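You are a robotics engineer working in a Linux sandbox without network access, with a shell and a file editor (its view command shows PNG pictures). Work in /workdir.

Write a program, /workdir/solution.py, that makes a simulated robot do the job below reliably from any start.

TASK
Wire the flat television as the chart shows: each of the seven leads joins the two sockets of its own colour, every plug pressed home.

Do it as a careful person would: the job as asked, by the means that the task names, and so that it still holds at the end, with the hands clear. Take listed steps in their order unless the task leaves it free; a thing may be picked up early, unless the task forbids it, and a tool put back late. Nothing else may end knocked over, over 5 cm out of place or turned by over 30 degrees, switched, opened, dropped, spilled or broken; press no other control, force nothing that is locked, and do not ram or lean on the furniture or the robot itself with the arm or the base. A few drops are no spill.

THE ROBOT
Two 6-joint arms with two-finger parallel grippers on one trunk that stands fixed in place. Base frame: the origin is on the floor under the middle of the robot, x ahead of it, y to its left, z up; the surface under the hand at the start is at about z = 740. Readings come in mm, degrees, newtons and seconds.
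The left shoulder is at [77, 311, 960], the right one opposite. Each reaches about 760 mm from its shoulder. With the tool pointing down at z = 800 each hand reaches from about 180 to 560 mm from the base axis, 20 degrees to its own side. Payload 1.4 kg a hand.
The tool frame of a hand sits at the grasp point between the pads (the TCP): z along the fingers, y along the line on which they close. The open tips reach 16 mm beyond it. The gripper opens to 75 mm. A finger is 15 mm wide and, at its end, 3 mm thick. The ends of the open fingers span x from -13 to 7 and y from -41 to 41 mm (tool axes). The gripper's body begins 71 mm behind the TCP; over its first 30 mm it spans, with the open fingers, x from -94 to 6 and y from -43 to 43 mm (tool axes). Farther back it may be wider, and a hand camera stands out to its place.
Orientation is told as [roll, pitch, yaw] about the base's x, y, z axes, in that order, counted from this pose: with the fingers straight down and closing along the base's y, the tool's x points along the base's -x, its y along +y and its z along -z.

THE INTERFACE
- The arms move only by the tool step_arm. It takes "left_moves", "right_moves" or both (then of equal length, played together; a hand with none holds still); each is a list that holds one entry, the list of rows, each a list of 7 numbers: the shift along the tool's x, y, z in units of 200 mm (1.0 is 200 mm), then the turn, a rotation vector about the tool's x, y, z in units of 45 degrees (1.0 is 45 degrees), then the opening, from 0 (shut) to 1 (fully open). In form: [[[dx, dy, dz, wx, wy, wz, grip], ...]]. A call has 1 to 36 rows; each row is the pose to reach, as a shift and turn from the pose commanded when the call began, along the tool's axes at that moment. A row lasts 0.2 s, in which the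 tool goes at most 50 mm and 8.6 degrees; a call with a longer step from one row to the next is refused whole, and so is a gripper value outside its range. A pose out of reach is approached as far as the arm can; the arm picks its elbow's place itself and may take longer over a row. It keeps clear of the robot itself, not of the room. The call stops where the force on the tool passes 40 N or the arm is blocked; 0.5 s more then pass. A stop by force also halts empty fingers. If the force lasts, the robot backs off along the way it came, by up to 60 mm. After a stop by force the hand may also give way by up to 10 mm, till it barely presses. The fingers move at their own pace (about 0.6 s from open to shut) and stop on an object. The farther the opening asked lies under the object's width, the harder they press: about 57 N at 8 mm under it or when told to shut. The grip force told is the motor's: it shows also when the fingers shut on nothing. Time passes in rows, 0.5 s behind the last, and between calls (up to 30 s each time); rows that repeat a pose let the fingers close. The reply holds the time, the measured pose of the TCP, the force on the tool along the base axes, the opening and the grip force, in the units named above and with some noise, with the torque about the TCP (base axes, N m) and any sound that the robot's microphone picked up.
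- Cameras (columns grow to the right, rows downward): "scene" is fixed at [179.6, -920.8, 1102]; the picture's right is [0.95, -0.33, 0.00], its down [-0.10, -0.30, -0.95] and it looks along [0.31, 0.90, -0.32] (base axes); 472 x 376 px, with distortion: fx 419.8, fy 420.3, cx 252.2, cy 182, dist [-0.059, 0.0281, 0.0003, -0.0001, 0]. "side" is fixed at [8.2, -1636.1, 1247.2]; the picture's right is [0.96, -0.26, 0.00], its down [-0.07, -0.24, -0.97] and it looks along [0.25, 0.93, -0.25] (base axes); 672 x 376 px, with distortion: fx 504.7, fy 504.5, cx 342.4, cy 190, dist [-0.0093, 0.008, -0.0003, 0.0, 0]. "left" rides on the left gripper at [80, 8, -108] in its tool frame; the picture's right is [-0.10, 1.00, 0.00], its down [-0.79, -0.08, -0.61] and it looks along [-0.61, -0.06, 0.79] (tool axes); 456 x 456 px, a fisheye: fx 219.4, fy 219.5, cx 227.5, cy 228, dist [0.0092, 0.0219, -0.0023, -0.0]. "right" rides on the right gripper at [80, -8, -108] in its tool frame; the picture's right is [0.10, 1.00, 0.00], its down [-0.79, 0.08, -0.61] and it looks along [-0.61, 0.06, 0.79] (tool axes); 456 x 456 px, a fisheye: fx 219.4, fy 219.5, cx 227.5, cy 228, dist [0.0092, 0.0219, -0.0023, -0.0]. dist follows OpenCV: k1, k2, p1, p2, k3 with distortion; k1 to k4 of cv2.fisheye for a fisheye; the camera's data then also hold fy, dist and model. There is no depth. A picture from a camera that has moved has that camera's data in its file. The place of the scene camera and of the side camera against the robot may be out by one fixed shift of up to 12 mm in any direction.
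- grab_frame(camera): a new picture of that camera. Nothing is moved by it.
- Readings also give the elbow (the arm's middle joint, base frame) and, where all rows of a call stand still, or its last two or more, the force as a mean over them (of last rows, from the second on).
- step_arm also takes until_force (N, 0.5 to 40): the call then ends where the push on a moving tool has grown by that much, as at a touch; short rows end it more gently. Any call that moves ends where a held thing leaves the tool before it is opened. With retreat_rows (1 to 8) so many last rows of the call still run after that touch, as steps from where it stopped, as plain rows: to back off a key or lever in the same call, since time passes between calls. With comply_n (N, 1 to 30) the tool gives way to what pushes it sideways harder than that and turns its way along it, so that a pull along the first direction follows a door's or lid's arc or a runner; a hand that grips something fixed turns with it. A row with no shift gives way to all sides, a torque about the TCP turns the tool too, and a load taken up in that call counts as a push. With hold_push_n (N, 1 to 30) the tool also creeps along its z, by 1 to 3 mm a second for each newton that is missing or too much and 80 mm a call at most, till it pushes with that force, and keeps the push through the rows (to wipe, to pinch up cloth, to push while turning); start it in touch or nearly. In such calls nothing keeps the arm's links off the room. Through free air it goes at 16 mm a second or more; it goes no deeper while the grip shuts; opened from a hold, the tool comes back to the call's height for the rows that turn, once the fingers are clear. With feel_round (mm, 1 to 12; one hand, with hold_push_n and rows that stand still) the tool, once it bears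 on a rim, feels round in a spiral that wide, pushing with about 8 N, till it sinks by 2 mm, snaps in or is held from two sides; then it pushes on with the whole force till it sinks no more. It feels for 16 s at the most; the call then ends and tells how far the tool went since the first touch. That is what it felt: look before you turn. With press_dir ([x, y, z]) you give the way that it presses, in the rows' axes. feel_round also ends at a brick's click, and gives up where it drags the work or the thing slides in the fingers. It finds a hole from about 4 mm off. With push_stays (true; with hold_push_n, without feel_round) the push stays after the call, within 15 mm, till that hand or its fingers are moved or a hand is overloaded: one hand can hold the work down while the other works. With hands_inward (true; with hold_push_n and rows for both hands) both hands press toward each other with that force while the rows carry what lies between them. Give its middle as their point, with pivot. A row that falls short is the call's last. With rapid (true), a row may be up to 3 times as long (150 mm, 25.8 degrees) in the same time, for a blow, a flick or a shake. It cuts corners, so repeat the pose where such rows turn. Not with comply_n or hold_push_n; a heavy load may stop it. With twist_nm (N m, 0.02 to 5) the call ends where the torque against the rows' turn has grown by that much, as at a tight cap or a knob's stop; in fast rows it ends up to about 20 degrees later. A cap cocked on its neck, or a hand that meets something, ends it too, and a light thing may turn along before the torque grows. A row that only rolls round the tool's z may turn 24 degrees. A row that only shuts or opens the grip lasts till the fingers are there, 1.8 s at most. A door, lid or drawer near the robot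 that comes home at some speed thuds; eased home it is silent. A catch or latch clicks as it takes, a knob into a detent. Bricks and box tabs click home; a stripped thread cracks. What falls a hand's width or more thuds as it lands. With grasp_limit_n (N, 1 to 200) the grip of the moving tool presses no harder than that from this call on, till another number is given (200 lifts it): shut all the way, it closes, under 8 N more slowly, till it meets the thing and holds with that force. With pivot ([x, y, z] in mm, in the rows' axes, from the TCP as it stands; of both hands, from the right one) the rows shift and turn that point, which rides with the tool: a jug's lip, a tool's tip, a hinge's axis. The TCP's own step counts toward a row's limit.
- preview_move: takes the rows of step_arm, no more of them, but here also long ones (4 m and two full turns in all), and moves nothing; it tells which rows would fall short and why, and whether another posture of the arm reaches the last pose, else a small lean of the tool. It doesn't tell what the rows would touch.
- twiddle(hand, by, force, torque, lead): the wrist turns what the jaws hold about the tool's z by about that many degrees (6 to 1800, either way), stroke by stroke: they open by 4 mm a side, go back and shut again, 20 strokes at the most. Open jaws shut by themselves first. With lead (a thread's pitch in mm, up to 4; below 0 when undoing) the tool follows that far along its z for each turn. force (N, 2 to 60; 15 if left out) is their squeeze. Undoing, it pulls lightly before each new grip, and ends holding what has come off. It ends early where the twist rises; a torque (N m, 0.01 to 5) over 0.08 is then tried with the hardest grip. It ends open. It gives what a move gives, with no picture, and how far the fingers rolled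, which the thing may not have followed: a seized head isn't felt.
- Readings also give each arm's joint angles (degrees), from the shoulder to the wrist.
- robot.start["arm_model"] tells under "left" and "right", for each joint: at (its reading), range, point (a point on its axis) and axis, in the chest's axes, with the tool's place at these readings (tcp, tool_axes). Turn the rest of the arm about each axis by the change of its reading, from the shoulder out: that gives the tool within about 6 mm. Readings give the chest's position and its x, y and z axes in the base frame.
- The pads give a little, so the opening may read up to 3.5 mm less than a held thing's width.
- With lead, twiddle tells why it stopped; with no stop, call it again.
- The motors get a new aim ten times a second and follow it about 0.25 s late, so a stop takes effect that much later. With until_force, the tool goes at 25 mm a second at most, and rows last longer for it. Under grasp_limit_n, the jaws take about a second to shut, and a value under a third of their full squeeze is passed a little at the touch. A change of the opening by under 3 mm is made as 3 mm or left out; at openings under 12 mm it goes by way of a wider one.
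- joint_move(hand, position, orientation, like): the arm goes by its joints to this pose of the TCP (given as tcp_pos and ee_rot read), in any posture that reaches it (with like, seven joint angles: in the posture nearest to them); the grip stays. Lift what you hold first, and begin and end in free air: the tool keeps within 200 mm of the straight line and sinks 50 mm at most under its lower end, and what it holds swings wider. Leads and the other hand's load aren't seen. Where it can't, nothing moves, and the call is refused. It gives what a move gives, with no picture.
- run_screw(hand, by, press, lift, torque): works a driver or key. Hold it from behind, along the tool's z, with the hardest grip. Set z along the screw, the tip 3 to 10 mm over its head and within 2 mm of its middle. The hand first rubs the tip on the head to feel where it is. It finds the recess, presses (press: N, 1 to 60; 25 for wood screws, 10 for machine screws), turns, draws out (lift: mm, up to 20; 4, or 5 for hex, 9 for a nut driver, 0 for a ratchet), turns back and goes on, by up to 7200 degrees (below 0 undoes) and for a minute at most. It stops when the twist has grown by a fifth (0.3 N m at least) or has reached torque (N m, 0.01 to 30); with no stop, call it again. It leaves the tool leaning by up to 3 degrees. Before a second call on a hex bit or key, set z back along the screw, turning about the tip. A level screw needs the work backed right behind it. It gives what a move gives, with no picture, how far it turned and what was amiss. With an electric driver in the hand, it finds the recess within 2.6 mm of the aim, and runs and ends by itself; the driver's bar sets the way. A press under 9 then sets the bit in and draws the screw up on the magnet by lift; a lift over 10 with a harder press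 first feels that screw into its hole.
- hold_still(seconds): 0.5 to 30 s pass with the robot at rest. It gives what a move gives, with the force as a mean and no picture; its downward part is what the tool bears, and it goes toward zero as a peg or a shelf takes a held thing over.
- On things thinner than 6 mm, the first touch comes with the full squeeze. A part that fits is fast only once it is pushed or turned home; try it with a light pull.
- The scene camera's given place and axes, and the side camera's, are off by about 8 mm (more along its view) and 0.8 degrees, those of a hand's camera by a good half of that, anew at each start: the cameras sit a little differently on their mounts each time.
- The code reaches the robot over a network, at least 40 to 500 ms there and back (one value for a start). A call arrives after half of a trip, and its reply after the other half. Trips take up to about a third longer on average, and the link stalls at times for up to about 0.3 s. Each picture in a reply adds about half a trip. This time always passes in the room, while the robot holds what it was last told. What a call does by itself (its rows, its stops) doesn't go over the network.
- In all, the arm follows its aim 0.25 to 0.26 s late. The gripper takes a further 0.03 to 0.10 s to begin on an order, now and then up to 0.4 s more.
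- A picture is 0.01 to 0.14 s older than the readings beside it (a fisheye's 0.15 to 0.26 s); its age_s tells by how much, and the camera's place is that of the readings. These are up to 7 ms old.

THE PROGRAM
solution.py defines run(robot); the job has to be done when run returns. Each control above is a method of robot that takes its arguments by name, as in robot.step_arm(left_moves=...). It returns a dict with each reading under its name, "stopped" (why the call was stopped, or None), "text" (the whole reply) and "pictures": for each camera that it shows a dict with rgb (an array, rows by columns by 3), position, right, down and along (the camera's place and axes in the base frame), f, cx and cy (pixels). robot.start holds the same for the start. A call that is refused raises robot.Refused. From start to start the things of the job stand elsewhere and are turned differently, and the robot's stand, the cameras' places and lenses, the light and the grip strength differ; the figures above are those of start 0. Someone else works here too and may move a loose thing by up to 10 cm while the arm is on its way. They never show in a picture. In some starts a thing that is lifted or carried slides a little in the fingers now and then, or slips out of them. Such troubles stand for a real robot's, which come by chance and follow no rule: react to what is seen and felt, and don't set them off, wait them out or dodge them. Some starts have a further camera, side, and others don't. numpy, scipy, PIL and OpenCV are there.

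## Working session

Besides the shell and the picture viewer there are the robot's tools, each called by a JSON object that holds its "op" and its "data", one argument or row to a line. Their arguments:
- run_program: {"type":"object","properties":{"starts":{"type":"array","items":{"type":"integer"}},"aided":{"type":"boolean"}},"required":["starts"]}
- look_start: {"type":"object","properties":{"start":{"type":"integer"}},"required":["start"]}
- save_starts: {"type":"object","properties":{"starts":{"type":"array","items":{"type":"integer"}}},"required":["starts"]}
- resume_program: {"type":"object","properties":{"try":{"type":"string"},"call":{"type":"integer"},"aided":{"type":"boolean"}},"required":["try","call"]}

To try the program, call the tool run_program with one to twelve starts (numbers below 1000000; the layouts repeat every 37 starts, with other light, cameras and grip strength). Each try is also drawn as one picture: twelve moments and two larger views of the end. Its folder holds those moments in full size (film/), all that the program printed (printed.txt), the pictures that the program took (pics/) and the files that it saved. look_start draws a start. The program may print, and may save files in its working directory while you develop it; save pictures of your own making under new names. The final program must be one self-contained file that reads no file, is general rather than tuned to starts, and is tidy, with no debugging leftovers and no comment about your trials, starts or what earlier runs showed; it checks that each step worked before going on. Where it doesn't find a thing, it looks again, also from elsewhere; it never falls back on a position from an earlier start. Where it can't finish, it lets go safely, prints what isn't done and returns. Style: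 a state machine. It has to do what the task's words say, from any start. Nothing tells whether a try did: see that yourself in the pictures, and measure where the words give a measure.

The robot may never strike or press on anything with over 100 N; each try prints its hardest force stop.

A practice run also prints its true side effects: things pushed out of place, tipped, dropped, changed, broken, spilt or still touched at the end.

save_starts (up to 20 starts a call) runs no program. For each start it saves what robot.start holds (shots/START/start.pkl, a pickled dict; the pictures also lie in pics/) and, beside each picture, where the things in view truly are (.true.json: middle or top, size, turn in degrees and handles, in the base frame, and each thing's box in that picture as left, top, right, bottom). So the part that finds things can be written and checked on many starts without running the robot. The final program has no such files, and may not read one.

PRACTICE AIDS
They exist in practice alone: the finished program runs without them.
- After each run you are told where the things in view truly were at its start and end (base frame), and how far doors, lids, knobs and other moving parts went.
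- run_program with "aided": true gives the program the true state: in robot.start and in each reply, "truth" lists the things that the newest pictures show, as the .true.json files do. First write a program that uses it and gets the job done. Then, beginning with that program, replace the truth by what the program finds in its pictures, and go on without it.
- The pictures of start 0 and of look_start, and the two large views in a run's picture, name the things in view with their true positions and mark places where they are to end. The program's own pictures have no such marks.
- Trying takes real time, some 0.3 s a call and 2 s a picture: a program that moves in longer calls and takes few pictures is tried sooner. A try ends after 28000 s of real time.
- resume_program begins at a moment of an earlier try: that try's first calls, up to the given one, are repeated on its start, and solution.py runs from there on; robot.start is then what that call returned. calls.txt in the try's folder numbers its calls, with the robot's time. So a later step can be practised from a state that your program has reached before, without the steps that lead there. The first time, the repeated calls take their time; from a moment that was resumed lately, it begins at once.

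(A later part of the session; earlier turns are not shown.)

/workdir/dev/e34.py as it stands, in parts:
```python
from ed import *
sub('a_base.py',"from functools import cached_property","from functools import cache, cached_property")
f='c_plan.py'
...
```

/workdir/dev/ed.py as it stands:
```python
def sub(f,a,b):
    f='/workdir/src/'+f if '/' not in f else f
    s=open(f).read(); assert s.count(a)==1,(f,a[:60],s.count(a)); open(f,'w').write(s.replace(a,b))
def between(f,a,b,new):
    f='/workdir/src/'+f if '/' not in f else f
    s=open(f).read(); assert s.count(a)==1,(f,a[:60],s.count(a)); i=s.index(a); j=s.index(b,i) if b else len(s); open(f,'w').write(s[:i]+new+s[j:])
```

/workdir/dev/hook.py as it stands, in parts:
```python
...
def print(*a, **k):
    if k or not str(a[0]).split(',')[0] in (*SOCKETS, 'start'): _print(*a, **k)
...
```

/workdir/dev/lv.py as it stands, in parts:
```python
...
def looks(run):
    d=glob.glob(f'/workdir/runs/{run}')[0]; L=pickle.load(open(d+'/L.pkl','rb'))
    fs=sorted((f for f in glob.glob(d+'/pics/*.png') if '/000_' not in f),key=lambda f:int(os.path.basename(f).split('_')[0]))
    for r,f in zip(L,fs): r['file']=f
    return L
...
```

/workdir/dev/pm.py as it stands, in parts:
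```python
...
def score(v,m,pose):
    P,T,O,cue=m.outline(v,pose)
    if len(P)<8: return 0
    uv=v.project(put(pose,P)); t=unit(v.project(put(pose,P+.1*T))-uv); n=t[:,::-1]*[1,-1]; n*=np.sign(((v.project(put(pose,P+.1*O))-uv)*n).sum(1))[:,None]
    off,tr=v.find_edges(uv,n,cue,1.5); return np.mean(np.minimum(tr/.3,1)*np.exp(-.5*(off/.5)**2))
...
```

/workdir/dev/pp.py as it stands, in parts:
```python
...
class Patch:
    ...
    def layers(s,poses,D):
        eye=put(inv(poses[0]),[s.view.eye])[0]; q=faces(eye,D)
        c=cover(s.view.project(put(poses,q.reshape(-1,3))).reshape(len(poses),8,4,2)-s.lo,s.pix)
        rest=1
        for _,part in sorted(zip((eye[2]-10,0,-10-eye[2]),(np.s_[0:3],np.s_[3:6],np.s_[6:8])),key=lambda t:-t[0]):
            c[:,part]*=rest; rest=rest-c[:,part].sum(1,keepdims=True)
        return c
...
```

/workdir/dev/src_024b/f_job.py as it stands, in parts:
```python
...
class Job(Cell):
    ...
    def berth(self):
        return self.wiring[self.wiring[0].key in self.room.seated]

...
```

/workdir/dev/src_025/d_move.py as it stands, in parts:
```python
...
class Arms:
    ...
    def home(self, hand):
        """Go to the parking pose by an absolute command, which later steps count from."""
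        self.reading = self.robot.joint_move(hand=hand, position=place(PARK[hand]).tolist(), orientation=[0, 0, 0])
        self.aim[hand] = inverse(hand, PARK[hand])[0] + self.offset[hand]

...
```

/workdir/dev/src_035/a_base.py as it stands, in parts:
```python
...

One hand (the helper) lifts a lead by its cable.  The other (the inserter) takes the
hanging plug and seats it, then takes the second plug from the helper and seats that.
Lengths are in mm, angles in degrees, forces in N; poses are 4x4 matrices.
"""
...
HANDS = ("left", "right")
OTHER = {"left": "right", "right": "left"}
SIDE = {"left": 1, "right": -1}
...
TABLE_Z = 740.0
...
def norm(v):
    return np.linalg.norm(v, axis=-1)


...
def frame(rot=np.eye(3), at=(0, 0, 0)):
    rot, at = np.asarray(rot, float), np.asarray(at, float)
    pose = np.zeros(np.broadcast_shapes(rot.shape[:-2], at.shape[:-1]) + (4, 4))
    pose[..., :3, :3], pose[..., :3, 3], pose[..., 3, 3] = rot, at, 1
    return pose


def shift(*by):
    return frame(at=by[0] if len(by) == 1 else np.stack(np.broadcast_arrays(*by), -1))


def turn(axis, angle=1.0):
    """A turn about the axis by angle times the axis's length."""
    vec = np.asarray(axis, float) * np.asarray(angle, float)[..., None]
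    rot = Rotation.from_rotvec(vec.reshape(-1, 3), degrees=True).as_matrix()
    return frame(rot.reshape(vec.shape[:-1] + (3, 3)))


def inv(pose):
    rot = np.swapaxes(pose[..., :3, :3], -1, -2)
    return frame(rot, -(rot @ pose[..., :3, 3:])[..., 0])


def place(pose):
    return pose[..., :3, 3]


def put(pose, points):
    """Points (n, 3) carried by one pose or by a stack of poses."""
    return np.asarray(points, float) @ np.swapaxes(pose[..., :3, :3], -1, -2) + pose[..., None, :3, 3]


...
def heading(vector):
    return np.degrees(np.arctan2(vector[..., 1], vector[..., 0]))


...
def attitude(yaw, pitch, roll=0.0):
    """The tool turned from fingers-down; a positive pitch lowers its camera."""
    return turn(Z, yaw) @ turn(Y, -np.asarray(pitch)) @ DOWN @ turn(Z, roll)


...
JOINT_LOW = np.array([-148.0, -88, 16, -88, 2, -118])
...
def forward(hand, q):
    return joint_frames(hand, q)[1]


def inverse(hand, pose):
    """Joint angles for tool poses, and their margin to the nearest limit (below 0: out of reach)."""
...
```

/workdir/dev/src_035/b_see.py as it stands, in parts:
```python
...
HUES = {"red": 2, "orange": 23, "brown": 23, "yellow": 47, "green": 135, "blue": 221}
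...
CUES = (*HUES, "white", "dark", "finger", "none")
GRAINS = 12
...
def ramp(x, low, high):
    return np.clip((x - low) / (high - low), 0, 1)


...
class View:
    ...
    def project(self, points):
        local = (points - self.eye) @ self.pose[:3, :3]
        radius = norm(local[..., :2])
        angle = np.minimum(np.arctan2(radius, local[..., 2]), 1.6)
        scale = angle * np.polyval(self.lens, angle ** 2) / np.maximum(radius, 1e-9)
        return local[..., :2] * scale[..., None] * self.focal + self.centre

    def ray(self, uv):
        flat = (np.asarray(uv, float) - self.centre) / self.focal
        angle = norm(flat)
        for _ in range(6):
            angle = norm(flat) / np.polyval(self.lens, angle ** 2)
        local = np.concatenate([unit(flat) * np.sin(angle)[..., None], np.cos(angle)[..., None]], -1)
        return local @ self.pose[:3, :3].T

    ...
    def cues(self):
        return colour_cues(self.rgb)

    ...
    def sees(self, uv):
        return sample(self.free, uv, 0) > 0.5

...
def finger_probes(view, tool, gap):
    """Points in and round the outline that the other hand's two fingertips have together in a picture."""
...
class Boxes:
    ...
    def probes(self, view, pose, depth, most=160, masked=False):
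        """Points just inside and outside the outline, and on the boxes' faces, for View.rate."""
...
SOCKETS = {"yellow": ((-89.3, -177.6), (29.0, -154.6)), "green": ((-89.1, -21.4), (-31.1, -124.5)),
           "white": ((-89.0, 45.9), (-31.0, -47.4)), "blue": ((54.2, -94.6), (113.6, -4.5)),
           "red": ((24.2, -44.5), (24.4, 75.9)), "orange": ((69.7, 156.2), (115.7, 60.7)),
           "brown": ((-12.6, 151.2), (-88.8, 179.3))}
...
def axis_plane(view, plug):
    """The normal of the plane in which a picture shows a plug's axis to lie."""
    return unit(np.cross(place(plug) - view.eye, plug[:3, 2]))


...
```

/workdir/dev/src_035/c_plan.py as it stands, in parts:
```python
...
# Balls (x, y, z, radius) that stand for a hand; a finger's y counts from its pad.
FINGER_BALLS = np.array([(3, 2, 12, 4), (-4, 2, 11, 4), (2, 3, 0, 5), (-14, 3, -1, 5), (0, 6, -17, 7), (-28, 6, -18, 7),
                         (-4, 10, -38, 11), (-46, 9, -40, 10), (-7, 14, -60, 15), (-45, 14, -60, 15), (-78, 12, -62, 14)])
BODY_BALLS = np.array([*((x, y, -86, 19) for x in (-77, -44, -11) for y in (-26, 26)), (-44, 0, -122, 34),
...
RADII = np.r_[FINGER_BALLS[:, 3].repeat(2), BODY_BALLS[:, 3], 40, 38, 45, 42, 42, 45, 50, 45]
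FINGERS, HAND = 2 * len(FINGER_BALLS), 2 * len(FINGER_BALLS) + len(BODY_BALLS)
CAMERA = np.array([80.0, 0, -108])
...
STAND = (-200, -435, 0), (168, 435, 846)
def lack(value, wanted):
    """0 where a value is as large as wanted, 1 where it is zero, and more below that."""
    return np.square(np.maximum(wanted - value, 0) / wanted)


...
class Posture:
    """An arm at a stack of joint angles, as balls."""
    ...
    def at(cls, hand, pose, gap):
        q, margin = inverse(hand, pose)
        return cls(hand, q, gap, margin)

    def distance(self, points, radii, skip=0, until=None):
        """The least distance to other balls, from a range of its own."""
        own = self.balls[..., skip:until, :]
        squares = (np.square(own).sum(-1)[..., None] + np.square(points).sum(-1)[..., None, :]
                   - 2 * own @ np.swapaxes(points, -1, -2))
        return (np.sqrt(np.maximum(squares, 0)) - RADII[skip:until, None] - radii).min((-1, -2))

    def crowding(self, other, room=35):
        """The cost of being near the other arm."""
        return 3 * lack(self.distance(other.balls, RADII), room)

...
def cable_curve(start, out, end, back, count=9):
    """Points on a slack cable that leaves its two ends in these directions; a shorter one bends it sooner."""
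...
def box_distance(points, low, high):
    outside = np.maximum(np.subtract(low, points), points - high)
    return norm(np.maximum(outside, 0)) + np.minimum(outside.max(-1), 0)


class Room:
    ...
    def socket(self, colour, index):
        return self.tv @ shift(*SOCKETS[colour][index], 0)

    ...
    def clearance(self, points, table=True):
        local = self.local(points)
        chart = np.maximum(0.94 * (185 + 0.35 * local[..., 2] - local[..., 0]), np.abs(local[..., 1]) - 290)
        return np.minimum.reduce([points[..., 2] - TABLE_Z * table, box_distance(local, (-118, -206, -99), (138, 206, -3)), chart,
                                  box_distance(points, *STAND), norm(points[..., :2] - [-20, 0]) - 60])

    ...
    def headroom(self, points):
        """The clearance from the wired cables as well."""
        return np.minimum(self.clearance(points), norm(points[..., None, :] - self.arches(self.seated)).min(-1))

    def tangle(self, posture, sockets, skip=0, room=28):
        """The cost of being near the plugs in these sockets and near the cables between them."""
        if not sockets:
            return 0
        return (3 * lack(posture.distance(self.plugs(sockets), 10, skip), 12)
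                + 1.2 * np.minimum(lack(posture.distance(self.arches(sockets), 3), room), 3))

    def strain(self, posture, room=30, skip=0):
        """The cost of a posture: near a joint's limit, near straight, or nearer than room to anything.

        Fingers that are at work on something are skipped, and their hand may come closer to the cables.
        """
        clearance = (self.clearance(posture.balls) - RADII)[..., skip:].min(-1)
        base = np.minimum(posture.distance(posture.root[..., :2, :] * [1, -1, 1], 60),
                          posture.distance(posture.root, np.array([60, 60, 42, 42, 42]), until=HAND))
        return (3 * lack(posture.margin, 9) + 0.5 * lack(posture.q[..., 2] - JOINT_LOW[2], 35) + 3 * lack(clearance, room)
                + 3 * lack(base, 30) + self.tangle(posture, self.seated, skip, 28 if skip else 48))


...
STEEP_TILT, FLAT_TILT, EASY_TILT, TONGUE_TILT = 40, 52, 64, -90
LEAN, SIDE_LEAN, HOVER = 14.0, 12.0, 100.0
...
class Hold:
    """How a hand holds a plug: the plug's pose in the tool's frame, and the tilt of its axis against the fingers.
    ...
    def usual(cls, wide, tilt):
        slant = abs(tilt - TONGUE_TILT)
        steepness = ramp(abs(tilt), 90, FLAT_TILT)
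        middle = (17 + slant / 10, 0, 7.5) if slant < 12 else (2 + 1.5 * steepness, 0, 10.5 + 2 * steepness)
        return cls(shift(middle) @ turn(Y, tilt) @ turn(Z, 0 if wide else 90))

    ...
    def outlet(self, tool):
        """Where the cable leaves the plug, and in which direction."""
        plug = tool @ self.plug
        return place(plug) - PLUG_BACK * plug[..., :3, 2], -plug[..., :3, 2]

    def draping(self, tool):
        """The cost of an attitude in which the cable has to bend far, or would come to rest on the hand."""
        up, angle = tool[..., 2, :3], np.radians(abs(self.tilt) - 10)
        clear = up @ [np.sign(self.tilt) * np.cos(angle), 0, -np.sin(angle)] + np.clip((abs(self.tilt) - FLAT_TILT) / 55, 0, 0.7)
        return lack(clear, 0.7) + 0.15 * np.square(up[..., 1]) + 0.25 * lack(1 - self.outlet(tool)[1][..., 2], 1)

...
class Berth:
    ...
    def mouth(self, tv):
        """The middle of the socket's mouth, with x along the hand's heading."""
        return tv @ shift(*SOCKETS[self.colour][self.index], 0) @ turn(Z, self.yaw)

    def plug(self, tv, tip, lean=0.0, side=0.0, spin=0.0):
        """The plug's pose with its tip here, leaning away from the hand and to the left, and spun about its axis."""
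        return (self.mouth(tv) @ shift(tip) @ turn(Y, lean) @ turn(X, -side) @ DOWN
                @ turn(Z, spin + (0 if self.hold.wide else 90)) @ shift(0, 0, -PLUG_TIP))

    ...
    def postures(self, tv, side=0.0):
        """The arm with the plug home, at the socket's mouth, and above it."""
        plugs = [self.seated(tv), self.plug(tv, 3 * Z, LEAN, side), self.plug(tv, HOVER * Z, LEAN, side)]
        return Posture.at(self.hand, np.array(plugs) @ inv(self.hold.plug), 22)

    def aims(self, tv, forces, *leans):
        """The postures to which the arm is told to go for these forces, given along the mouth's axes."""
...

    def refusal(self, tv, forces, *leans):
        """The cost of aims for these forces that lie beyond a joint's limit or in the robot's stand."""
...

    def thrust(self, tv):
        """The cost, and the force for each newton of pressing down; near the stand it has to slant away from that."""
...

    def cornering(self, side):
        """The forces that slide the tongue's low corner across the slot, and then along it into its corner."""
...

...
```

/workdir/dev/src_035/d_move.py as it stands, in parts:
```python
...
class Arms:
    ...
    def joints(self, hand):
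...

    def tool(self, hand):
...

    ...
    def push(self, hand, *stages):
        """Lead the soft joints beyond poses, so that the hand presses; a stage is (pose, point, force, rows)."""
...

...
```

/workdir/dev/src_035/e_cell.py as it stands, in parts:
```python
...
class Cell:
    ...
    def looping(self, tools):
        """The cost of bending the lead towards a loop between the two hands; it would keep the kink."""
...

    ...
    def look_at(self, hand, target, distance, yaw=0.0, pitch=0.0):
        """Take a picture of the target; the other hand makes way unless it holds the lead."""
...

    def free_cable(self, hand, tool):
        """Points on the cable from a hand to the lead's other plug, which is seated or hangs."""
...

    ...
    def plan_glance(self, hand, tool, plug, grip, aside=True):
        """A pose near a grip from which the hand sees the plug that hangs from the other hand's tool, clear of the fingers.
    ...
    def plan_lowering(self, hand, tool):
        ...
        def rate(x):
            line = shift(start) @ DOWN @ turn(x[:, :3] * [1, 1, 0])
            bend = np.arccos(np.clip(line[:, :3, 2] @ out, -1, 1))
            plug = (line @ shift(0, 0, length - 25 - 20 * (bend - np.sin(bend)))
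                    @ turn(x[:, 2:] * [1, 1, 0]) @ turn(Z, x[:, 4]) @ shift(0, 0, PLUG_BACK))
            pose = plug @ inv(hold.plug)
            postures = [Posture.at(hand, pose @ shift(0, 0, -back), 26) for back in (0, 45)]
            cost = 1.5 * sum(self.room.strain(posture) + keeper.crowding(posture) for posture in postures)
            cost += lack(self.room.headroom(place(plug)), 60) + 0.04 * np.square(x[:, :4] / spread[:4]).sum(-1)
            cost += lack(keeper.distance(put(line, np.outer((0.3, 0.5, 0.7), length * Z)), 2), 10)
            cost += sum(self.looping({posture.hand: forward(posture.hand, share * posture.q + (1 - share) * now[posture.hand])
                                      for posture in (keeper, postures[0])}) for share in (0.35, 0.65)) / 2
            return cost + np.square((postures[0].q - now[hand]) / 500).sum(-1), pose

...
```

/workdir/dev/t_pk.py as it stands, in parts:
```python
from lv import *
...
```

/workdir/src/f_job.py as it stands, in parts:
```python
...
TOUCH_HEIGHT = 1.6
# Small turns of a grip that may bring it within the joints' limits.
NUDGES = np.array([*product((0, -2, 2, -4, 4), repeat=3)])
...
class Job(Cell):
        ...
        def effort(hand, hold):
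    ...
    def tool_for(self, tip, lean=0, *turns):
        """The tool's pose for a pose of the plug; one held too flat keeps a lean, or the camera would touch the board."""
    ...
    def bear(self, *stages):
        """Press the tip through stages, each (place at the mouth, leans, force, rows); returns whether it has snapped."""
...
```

```bash
cd /workdir; awk 'length>120{print FILENAME":"FNR": "$0}' src/*.py | sed 's/^src\///'
```

```text
b_see.py:209:     hulls = [cv2.convexHull(np.float32(view.project(put(tool, corners))), returnPoints=False)[:, 0] for corners in fingers]
b_see.py:217:         probes.append(np.stack([points + depth * outward for depth in (-1.1, 1.1, -3)])[:, shown & (points[:, 2] > -21)])
b_see.py:229:     probes = [finger_probes(view, shift(way * skew) @ other.tool, other.gap) for view, other, way in zip(views, views[::-1], (1, -1))]
b_see.py:466:         grain = np.round(heading(self.view.project(put(pose, points + tangent)) - uv[:len(points)]) * GRAINS / 180) % GRAINS
b_see.py:484:             score -= 0.01 * (np.square(norm(slides) / scale) + np.square([roll / spread[5], depth / width, tilt / swing]).sum())
b_see.py:486:                 best = score.max(), frame(rot, view.eye + (distance + depth) * view.ray(middle + slides[score.argmax()]))
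b_see.py:594:         ridge = np.minimum((red - blue) / 0.1, (0.25 * (red - blue) - red) / 0.1) * ramp(red - green - 1.2 * (green - blue), 0.2, 0.05)
b_see.py:683:     return np.maximum(cues[..., others].max(-1) * (cues[..., CUES.index(colour)] < 0.5 + (colour == "white")), white) * view.sees(uv)
c_plan.py:5:                          (-4, 10, -38, 11), (-46, 9, -40, 10), (-7, 14, -60, 15), (-45, 14, -60, 15), (-78, 12, -62, 14)])
c_plan.py:33:     """What rate tells of the cheapest vector that is found from several starts; the first thing it tells is the cost."""
c_plan.py:47:         links = [wrist, wrist + 74 * SIDE[hand] * axis, *(knuckle + t * (elbow - knuckle) for t in np.linspace(0, 1, 5)),
c_plan.py:71:         return 3 * lack(np.minimum(self.distance(other.balls, RADII, FINGERS), other.distance(self.balls, RADII, FINGERS)), 25)
c_plan.py:124:         return np.minimum.reduce([points[..., 2] - TABLE_Z * table, box_distance(local, (-118, -206, -99), (138, 206, -3)), chart,
c_plan.py:138:         ends = [put(self.tv, [(*xy, 20) for xy in SOCKETS[colour]]) for colour, index in sockets if index and (colour, 0) in sockets]
c_plan.py:160:         return (3 * lack(posture.margin, 9) + 0.5 * lack(posture.q[..., 2] - JOINT_LOW[2], 35) + 3 * lack(clearance, room)
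c_plan.py:205:         if "seat" in self.unfit or self.part != wanted.part or norm(place(inv(wanted.plug) @ self.plug)[:2]) > 7 + slack:
c_plan.py:209:         return self.wide == wanted.wide and -3 - slack < self.front < 8.5 + slack and 0.7 < self.tilt / wanted.tilt < 1.2 + slack / 20
c_plan.py:224:         clear = up @ [np.sign(self.tilt) * np.cos(angle), 0, -np.sin(angle)] + np.clip((abs(self.tilt) - FLAT_TILT) / 55, 0, 0.7)
c_plan.py:260:             takes.append((0.2 if loose else 0.25, body if offered.part == "tongue" else Hold.usual(True, TONGUE_TILT), None))
c_plan.py:326:                  + self.refusal(room.tv, self.cornering(np.sign(side)), LEAN, side).max() for side in (SIDE_LEAN, -SIDE_LEAN)}
e_cell.py:49:         end = np.concatenate([inverse(hand, goals[hand])[0] if hand in goals else self.arms.joints(hand) for hand in HANDS])
e_cell.py:59:             postures = {hand: Posture(hand, q[..., 6 * i:6 * i + 6], self.arms.opening[hand]) for i, hand in enumerate(HANDS)}
e_cell.py:60:             total = sum(self.room.strain(postures[hand]) for hand in goals) + postures["left"].crowding(postures["right"])
e_cell.py:79:             return (self.room.strain(posture, 45) + (OTHER[hand] in self.holds) * posture.crowding(self.posture(OTHER[hand]), 60)
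e_cell.py:101:         room, hold, posture, cable = self.room, self.holds[holder], Posture.at(holder, tool, 8), self.free_cable(holder, tool)
e_cell.py:108:         return cost + lack(room.clearance(cable[:, -1]), 125) + lack(room.headroom(cable[:, -1]), 85) + hold.draping(tool), cable
e_cell.py:111:         """For a stack of offers, and the poses that the offered plug may have in each: the other hand's cost and grip."""
e_cell.py:143:                 cost += np.square((inverse(holder, tool)[0] - self.arms.joints(holder)) / 250).sum(-1) + 0.3 * np.square(turned)
e_cell.py:189:         """The cost, pose and hold of the best grip on a lying plug; effort(hand, hold) tells what a hold leaves to do."""
e_cell.py:210:         """A pose near a grip from which the hand sees the plug that hangs from the other hand's tool, clear of the fingers.
e_cell.py:240:             cost += sum(self.looping({posture.hand: forward(posture.hand, share * posture.q + (1 - share) * now[posture.hand])
e_cell.py:249:         busy = [berth.postures(tv, lean).q for lean in sides] + [berth.aims(tv, np.outer((12, 30), berth.thrust(tv)[1])).q]
e_cell.py:253:         usual, spread = np.r_[back + [0, 80 * SIDE[helper], 110], -75 * SIDE[helper], 60, 0], np.array([55, 55, 30, 35, 22, 45.0])
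e_cell.py:257:             posture, cable = Posture.at(helper, tool, self.arms.opening[helper]), cable_curve(*hold.outlet(tool), back, Z)
e_cell.py:261:                     + lack(self.room.headroom(place(tool @ hold.plug)), 60) + 0.02 * np.square((x - usual) / spread).sum(-1))
f_job.py:10: NARROW_LANDINGS = ((5, 2.6, LEAN), (5, 3, LEAN), (1.5, 2.6, LEAN + 3), (8.5, 2.2, LEAN + 3), (5, 3.5, LEAN + 5), (-2, 2.6, LEAN))
f_job.py:11: WIDE_LANDINGS = ((5.5, 4, LEAN + 2), (5.5, 4, LEAN + 2), (2, 4, LEAN + 5), (9, 4, LEAN - 2), (6, 4, LEAN + 9), (-1, 4, LEAN))
f_job.py:61:             for yaw, pitch, distance, aside in ((0, 5, 360, 0), (-45, 20, 270, 0), (15, 0, 250, 70), (-90, 25, 230, -50),
f_job.py:138:         alike = [place(room.socket(name, index)) for name in SOCKETS for index in (0, 1) if HUES.get(name) == HUES.get(colour)]
f_job.py:335:             stations = [self.plan_glance(hand, tool, seen, grip)] * bool(abs(axis_plane(view, seen) @ grip[:3, 1]) > 0.75)
f_job.py:362:         grip = min((held @ turn(Z, roll) @ inv(self.wanted.plug) for roll in (0, 180)), key=lambda pose: np.abs(pose - grip).sum())
f_job.py:365:             """Hands that grip the same two faces see the plug; crosswise, a finger hides it, and they look at each other."""
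f_job.py:416:         """The tool's pose for a pose of the plug; one held too flat keeps a lean, or the camera would touch the board."""
f_job.py:422:         """Press the tip through stages, each (place at the mouth, leans, force, rows); returns whether it has snapped."""
f_job.py:424:         self.arms.push(self.berth.hand, *((self.tool_for(tip, *leans), put(mouth, [tip])[0], mouth[:3, :3] @ force, rows)
f_job.py:429:         """Set the leaning plug's tip down on a point of the socket's mouth; returns whether it could be steered there."""
f_job.py:461:         if self.bear((aim, leans, (1, np.sign(leans[1]), -6), 2), (halfway, leans, across, 5), (-1.5 * Z, leans, along, 5),
f_job.py:471:         """Push the entered plug ever harder, rocking it a little, till it snaps, and then fully home; returns whether it did."""
f_job.py:528:             if norm(put(arms.tool(hand), [0 * Z, CAMERA]) - put(top, [0 * Z, CAMERA])).max() < 28 or inverse(hand, top)[1] < 0:
f_job.py:561:         """Let go of the lead; unless one end is seated, put it down on the table on the side of the hand that holds it."""
f_job.py:572:         course = [shift(end + out * way + up * Z) @ attitude(heading(way), 0.18 * out) for out, up in zip(outs, (270, 210, 140, 70, 25))]
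f_job.py:585:         if failed == self.take_over and len(self.holds) == 2 and norm(place(arms.tool("left") - arms.tool("right"))) < 50:
f_job.py:630:                 self.look_at(hand, np.mean([place(self.room.socket(*key)) for key in keys], 0), 240, yaw * SIDE[hand], pitch)
```

```bash
cd /workdir/dev && cat > e38.py <<'E'
R={
'b_see.py':{
209:'''    hulls = [cv2.convexHull(np.float32(view.project(put(tool, corners))), returnPoints=False)[:, 0]
             for corners in fingers]''',
217:'''        layers = np.stack([points + depth * outward for depth in (-1.1, 1.1, -3)])
        probes.append(layers[:, shown & (points[:, 2] > -21)])''',
229:'''    probes = [finger_probes(view, shift(way * skew) @ other.tool, other.gap)
              for view, other, way in zip(views, views[::-1], (1, -1))]''',
466:'''        run = heading(self.view.project(put(pose, points + tangent)) - uv[:len(points)])
        grain = np.round(run * GRAINS / 180) % GRAINS''',
484:'''            oddness = np.square([roll / spread[5], depth / width, tilt / swing]).sum()
            score -= 0.01 * (np.square(norm(slides) / scale) + oddness)''',
486:'''                ray = view.ray(middle + slides[score.argmax()])
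                best = score.max(), frame(rot, view.eye + (distance + depth) * ray)''',
594:'''        ridge = np.minimum(red - blue, 0.25 * (red - blue) - red) / 0.1
        ridge *= ramp(red - green - 1.2 * (green - blue), 0.2, 0.05)''',
683:'''    foreign = cues[..., CUES.index(colour)] < 0.5 + (colour == "white")
    return np.maximum(cues[..., others].max(-1) * foreign, white) * view.sees(uv)''',
},
'c_plan.py':{
4:'''FINGER_BALLS = np.array([(3, 2, 12, 4), (-4, 2, 11, 4), (2, 3, 0, 5), (-14, 3, -1, 5), (0, 6, -17, 7),
                         (-28, 6, -18, 7), (-4, 10, -38, 11), (-46, 9, -40, 10), (-7, 14, -60, 15),''',
5:'''                         (-45, 14, -60, 15), (-78, 12, -62, 14)])''',
33:'''    """What rate tells of the cheapest vector that is found from several starts; it tells the cost first."""''',
47:'''        forearm = [knuckle + t * (elbow - knuckle) for t in np.linspace(0, 1, 5)]''',
48:'''        links = [wrist, wrist + 74 * SIDE[hand] * axis, *forearm, (shoulder + elbow) / 2]''',
71:'''        distances = self.distance(other.balls, RADII, FINGERS), other.distance(self.balls, RADII, FINGERS)
        return 3 * lack(np.minimum(*distances), 25)''',
124:'''        tv, trunk = box_distance(local, (-118, -206, -99), (138, 206, -3)), norm(points[..., :2] - [-20, 0]) - 60''',
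125:'''        return np.minimum.reduce([points[..., 2] - TABLE_Z * table, tv, chart, box_distance(points, *STAND), trunk])''',
138:'''        ends = [put(self.tv, [(*xy, 20) for xy in SOCKETS[colour]])
                for colour, index in sockets if index and (colour, 0) in sockets]''',
160:'''        limits = 3 * lack(posture.margin, 9) + 0.5 * lack(posture.q[..., 2] - JOINT_LOW[2], 35)
        return (limits + 3 * lack(clearance, room) + 3 * lack(base, 30)''',
161:'''                + self.tangle(posture, self.seated, skip, 28 if skip else 48))''',
205:'''        aside = norm(place(inv(wanted.plug) @ self.plug)[:2])
        if "seat" in self.unfit or self.part != wanted.part or aside > 7 + slack:''',
209:'''        return (self.wide == wanted.wide and -3 - slack < self.front < 8.5 + slack
                and 0.7 < self.tilt / wanted.tilt < 1.2 + slack / 20)''',
224:'''        clear = up @ [np.sign(self.tilt) * np.cos(angle), 0, -np.sin(angle)]
        clear = clear + np.clip((abs(self.tilt) - FLAT_TILT) / 55, 0, 0.7)''',
260:'''            other_part = body if offered.part == "tongue" else Hold.usual(True, TONGUE_TILT)
            takes.append((0.2 if loose else 0.25, other_part, None))''',
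326:'''                 + self.refusal(room.tv, self.cornering(np.sign(side)), LEAN, side).max()
                 for side in (SIDE_LEAN, -SIDE_LEAN)}''',
},
'e_cell.py':{
49:'''        end = np.concatenate([inverse(hand, goals[hand])[0] if hand in goals else self.arms.joints(hand)
                              for hand in HANDS])''',
59:'''            postures = {hand: Posture(hand, q[..., 6 * i:6 * i + 6], self.arms.opening[hand])
                        for i, hand in enumerate(HANDS)}''',
60:'''            total = sum(self.room.strain(postures[hand]) for hand in goals)
            total += postures["left"].crowding(postures["right"])''',
79:'''            crowding = (OTHER[hand] in self.holds) * posture.crowding(self.posture(OTHER[hand]), 60)''',
80:'''            return self.room.strain(posture, 45) + crowding + 0.05 * np.square((x - wanted) / spread).sum(-1)''',
101:'''        room, hold = self.room, self.holds[holder]
        posture, cable = Posture.at(holder, tool, 8), self.free_cable(holder, tool)''',
108:'''        cost += lack(room.clearance(cable[:, -1]), 125) + lack(room.headroom(cable[:, -1]), 85)
        return cost + hold.draping(tool), cable''',
111:'''        """For a stack of offers, and the poses that the plug may have in each: the other hand's cost and grip."""''',
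143:'''                cost += np.square((inverse(holder, tool)[0] - self.arms.joints(holder)) / 250).sum(-1)
                cost += 0.3 * np.square(turned)''',
189:'''        """The cost, pose and hold of the best grip on a lying plug; effort(hand, hold) is what a hold leaves to do."""''',
210:'''        """A pose near a grip from which the hand sees the plug that hangs from the other tool, clear of the fingers.''',
240:'''            for share in (0.35, 0.65):
                on_the_way = {posture.hand: forward(posture.hand, share * posture.q + (1 - share) * now[posture.hand])''',
241:'''                              for posture in (keeper, postures[0])}
                cost += self.looping(on_the_way) / 2''',
249:'''        busy = [berth.postures(tv, lean).q for lean in sides]
        busy += [berth.aims(tv, np.outer((12, 30), berth.thrust(tv)[1])).q]''',
253:'''        usual = np.r_[back + [0, 80 * SIDE[helper], 110], -75 * SIDE[helper], 60, 0]
        spread = np.array([55, 55, 30, 35, 22, 45.0])''',
257:'''            posture = Posture.at(helper, tool, self.arms.opening[helper])
            cable = cable_curve(*hold.outlet(tool), back, Z)''',
261:'''                    + lack(self.room.headroom(place(tool @ hold.plug)), 60)
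                    + 0.02 * np.square((x - usual) / spread).sum(-1))''',
},
'f_job.py':{
10:'''NARROW_LANDINGS = ((5, 2.6, LEAN), (5, 3, LEAN), (1.5, 2.6, LEAN + 3),
                   (8.5, 2.2, LEAN + 3), (5, 3.5, LEAN + 5), (-2, 2.6, LEAN))''',
11:'''WIDE_LANDINGS = ((5.5, 4, LEAN + 2), (5.5, 4, LEAN + 2), (2, 4, LEAN + 5),
                 (9, 4, LEAN - 2), (6, 4, LEAN + 9), (-1, 4, LEAN))''',
61:'''            for yaw, pitch, distance, aside in SURVEY_VIEWS:''',
62:None,
138:'''        alike = [place(room.socket(name, index))
                 for name, index in product(SOCKETS, (0, 1)) if HUES.get(name) == HUES.get(colour)]''',
335:'''            stations = [grip @ shift(0, 0, -45)]
            if abs(axis_plane(view, seen) @ grip[:3, 1]) > 0.75:
                stations.insert(0, self.plan_glance(hand, tool, seen, grip))''',
336:'''            for station in stations:''',
362:'''        grips = held @ turn(Z, [0, 180]) @ inv(self.wanted.plug)
        grip = grips[np.abs(grips - grip).sum((1, 2)).argmin()]''',
365:'''            """Hands on the same two faces see the plug; crosswise, a finger hides it, and they look at each other."""''',
416:'''        """The tool's pose for a pose of the plug; one held too flat keeps a lean, so the camera clears the board."""''',
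422:'''        """Press the tip through stages, each (place at the mouth, leans, force, rows); returns whether it snapped."""''',
424:'''        pushes = [(self.tool_for(tip, *leans), put(mouth, [tip])[0], mouth[:3, :3] @ force, rows)
                  for tip, leans, force, rows in stages]''',
425:'''        self.arms.push(self.berth.hand, *pushes)''',
429:'''        """Set the leaning plug's tip down on a point of the socket's mouth; returns whether it got there."""''',
461:'''        if self.bear((aim, leans, (1, np.sign(leans[1]), -6), 2), (halfway, leans, across, 5),''',
462:'''                     (-1.5 * Z, leans, along, 5), (-1.5 * Z, leans, along, 1), (-3 * Z, (), upright, 7)):''',
471:'''        """Push the entered plug ever harder, rocking it, till it snaps, then fully home; returns whether it did."""''',
528:'''            lag = norm(put(arms.tool(hand), [0 * Z, CAMERA]) - put(top, [0 * Z, CAMERA])).max()
            if lag < 28 or inverse(hand, top)[1] < 0:''',
561:'''        """Let go of the lead; unless one end is seated, put it on the table, on the side of the hand that holds it."""''',
572:'''        course = [shift(end + out * way + up * Z) @ attitude(heading(way), 0.18 * out)
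                  for out, up in zip(outs, (270, 210, 140, 70, 25))]''',
585:'''        together = len(self.holds) == 2 and norm(place(arms.tool("left") - arms.tool("right"))) < 50
        if failed == self.take_over and together:''',
630:'''                middle = np.mean([place(self.room.socket(*key)) for key in keys], 0)
                self.look_at(hand, middle, 240, yaw * SIDE[hand], pitch)''',
}}
for f,d in R.items():
    p='/workdir/src/'+f; L=open(p).read().split('\n')
    for n in sorted(d,reverse=True):
        if len(L[n-1])<=120: print(f,n,L[n-1].strip()[:70])
        L[n-1:n]=[] if d[n] is None else [d[n]]
    open(p,'w').write('\n'.join(L))
from ed import *
sub('f_job.py','''# Small turns of a grip''','''# The views of the television from which an arm is calibrated: yaw, pitch, distance, and how far aside it looks.
SURVEY_VIEWS = ((0, 5, 360, 0), (-45, 20, 270, 0), (15, 0, 250, 70), (-90, 25, 230, -50), (-85, 45, 190, 0))
# Small turns of a grip''')
between('a_base.py','One hand (the helper)','Lengths are in mm','''A hand picks a lead up by one plug.  The hands then take plugs from each other, hanging or held, till one of them
has a grip with which it reaches the socket.  It sets the plug's tongue into the slot by sight and touch, and presses
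till the plug snaps home.  Everything is found with the hands' cameras.  The class Job is the state machine:

    survey -> decide -> fetch | take_hanging | take_over | seat -> release | unplug | lay_down -> decide ...
    decide -> inspect -> decide | finish;  any Setback -> recover -> decide | lay_down | give_up

''')
E
python e38.py; cd ..; ./build.sh dev/x5.py; awk 'length>120{print FILENAME":"FNR": "$0}' src/*.py; grep -n "grey" src/*.py
```

```text
c_plan.py 161 + 3 * lack(base, 30) + self.tangle(posture, self.seated, skip, 28 if s
c_plan.py 125 box_distance(points, *STAND), norm(points[..., :2] - [-20, 0]) - 60])
c_plan.py 48 (shoulder + elbow) / 2]
c_plan.py 4 FINGER_BALLS = np.array([(3, 2, 12, 4), (-4, 2, 11, 4), (2, 3, 0, 5), 
e_cell.py 241 for posture in (keeper, postures[0])}) for share in (0.35, 0.65)) / 2
e_cell.py 80 + 0.05 * np.square((x - wanted) / spread).sum(-1))
f_job.py 462 (-1.5 * Z, leans, along, 1), (-3 * Z, (), upright, 7)):
f_job.py 425 for tip, leans, force, rows in stages))
f_job.py 336 for station in [*stations, grip @ shift(0, 0, -45)]:
f_job.py 62 (-85, 45, 190, 0)):
src/b_see.py:40:    grey, dark = ramp(strength, 0.3, 0.12), ramp(value, 0.8, 0.2)
src/b_see.py:41:    return np.dstack([*maps, grey * ramp(value, 0.3, 1.5), dark, dark * ramp(strength, 0.45, 0.2), 0 * value])
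src/b_see.py:417:        # Each face has one shade of the body's colour, or of grey; the light may fade along the plug.
src/d_move.py:25:    """The colour that a neutral grey as bright as the table has in this picture."""
```

```bash
cd /workdir && cp -r src dev/src_036 && cd dev && timeout 500 python t_pk.py | tail -3
```

```text
0.6864399 0.0004938271604938272 [172.   3. 180.] 87.0 False 88.29106714714645 False
False
True
```

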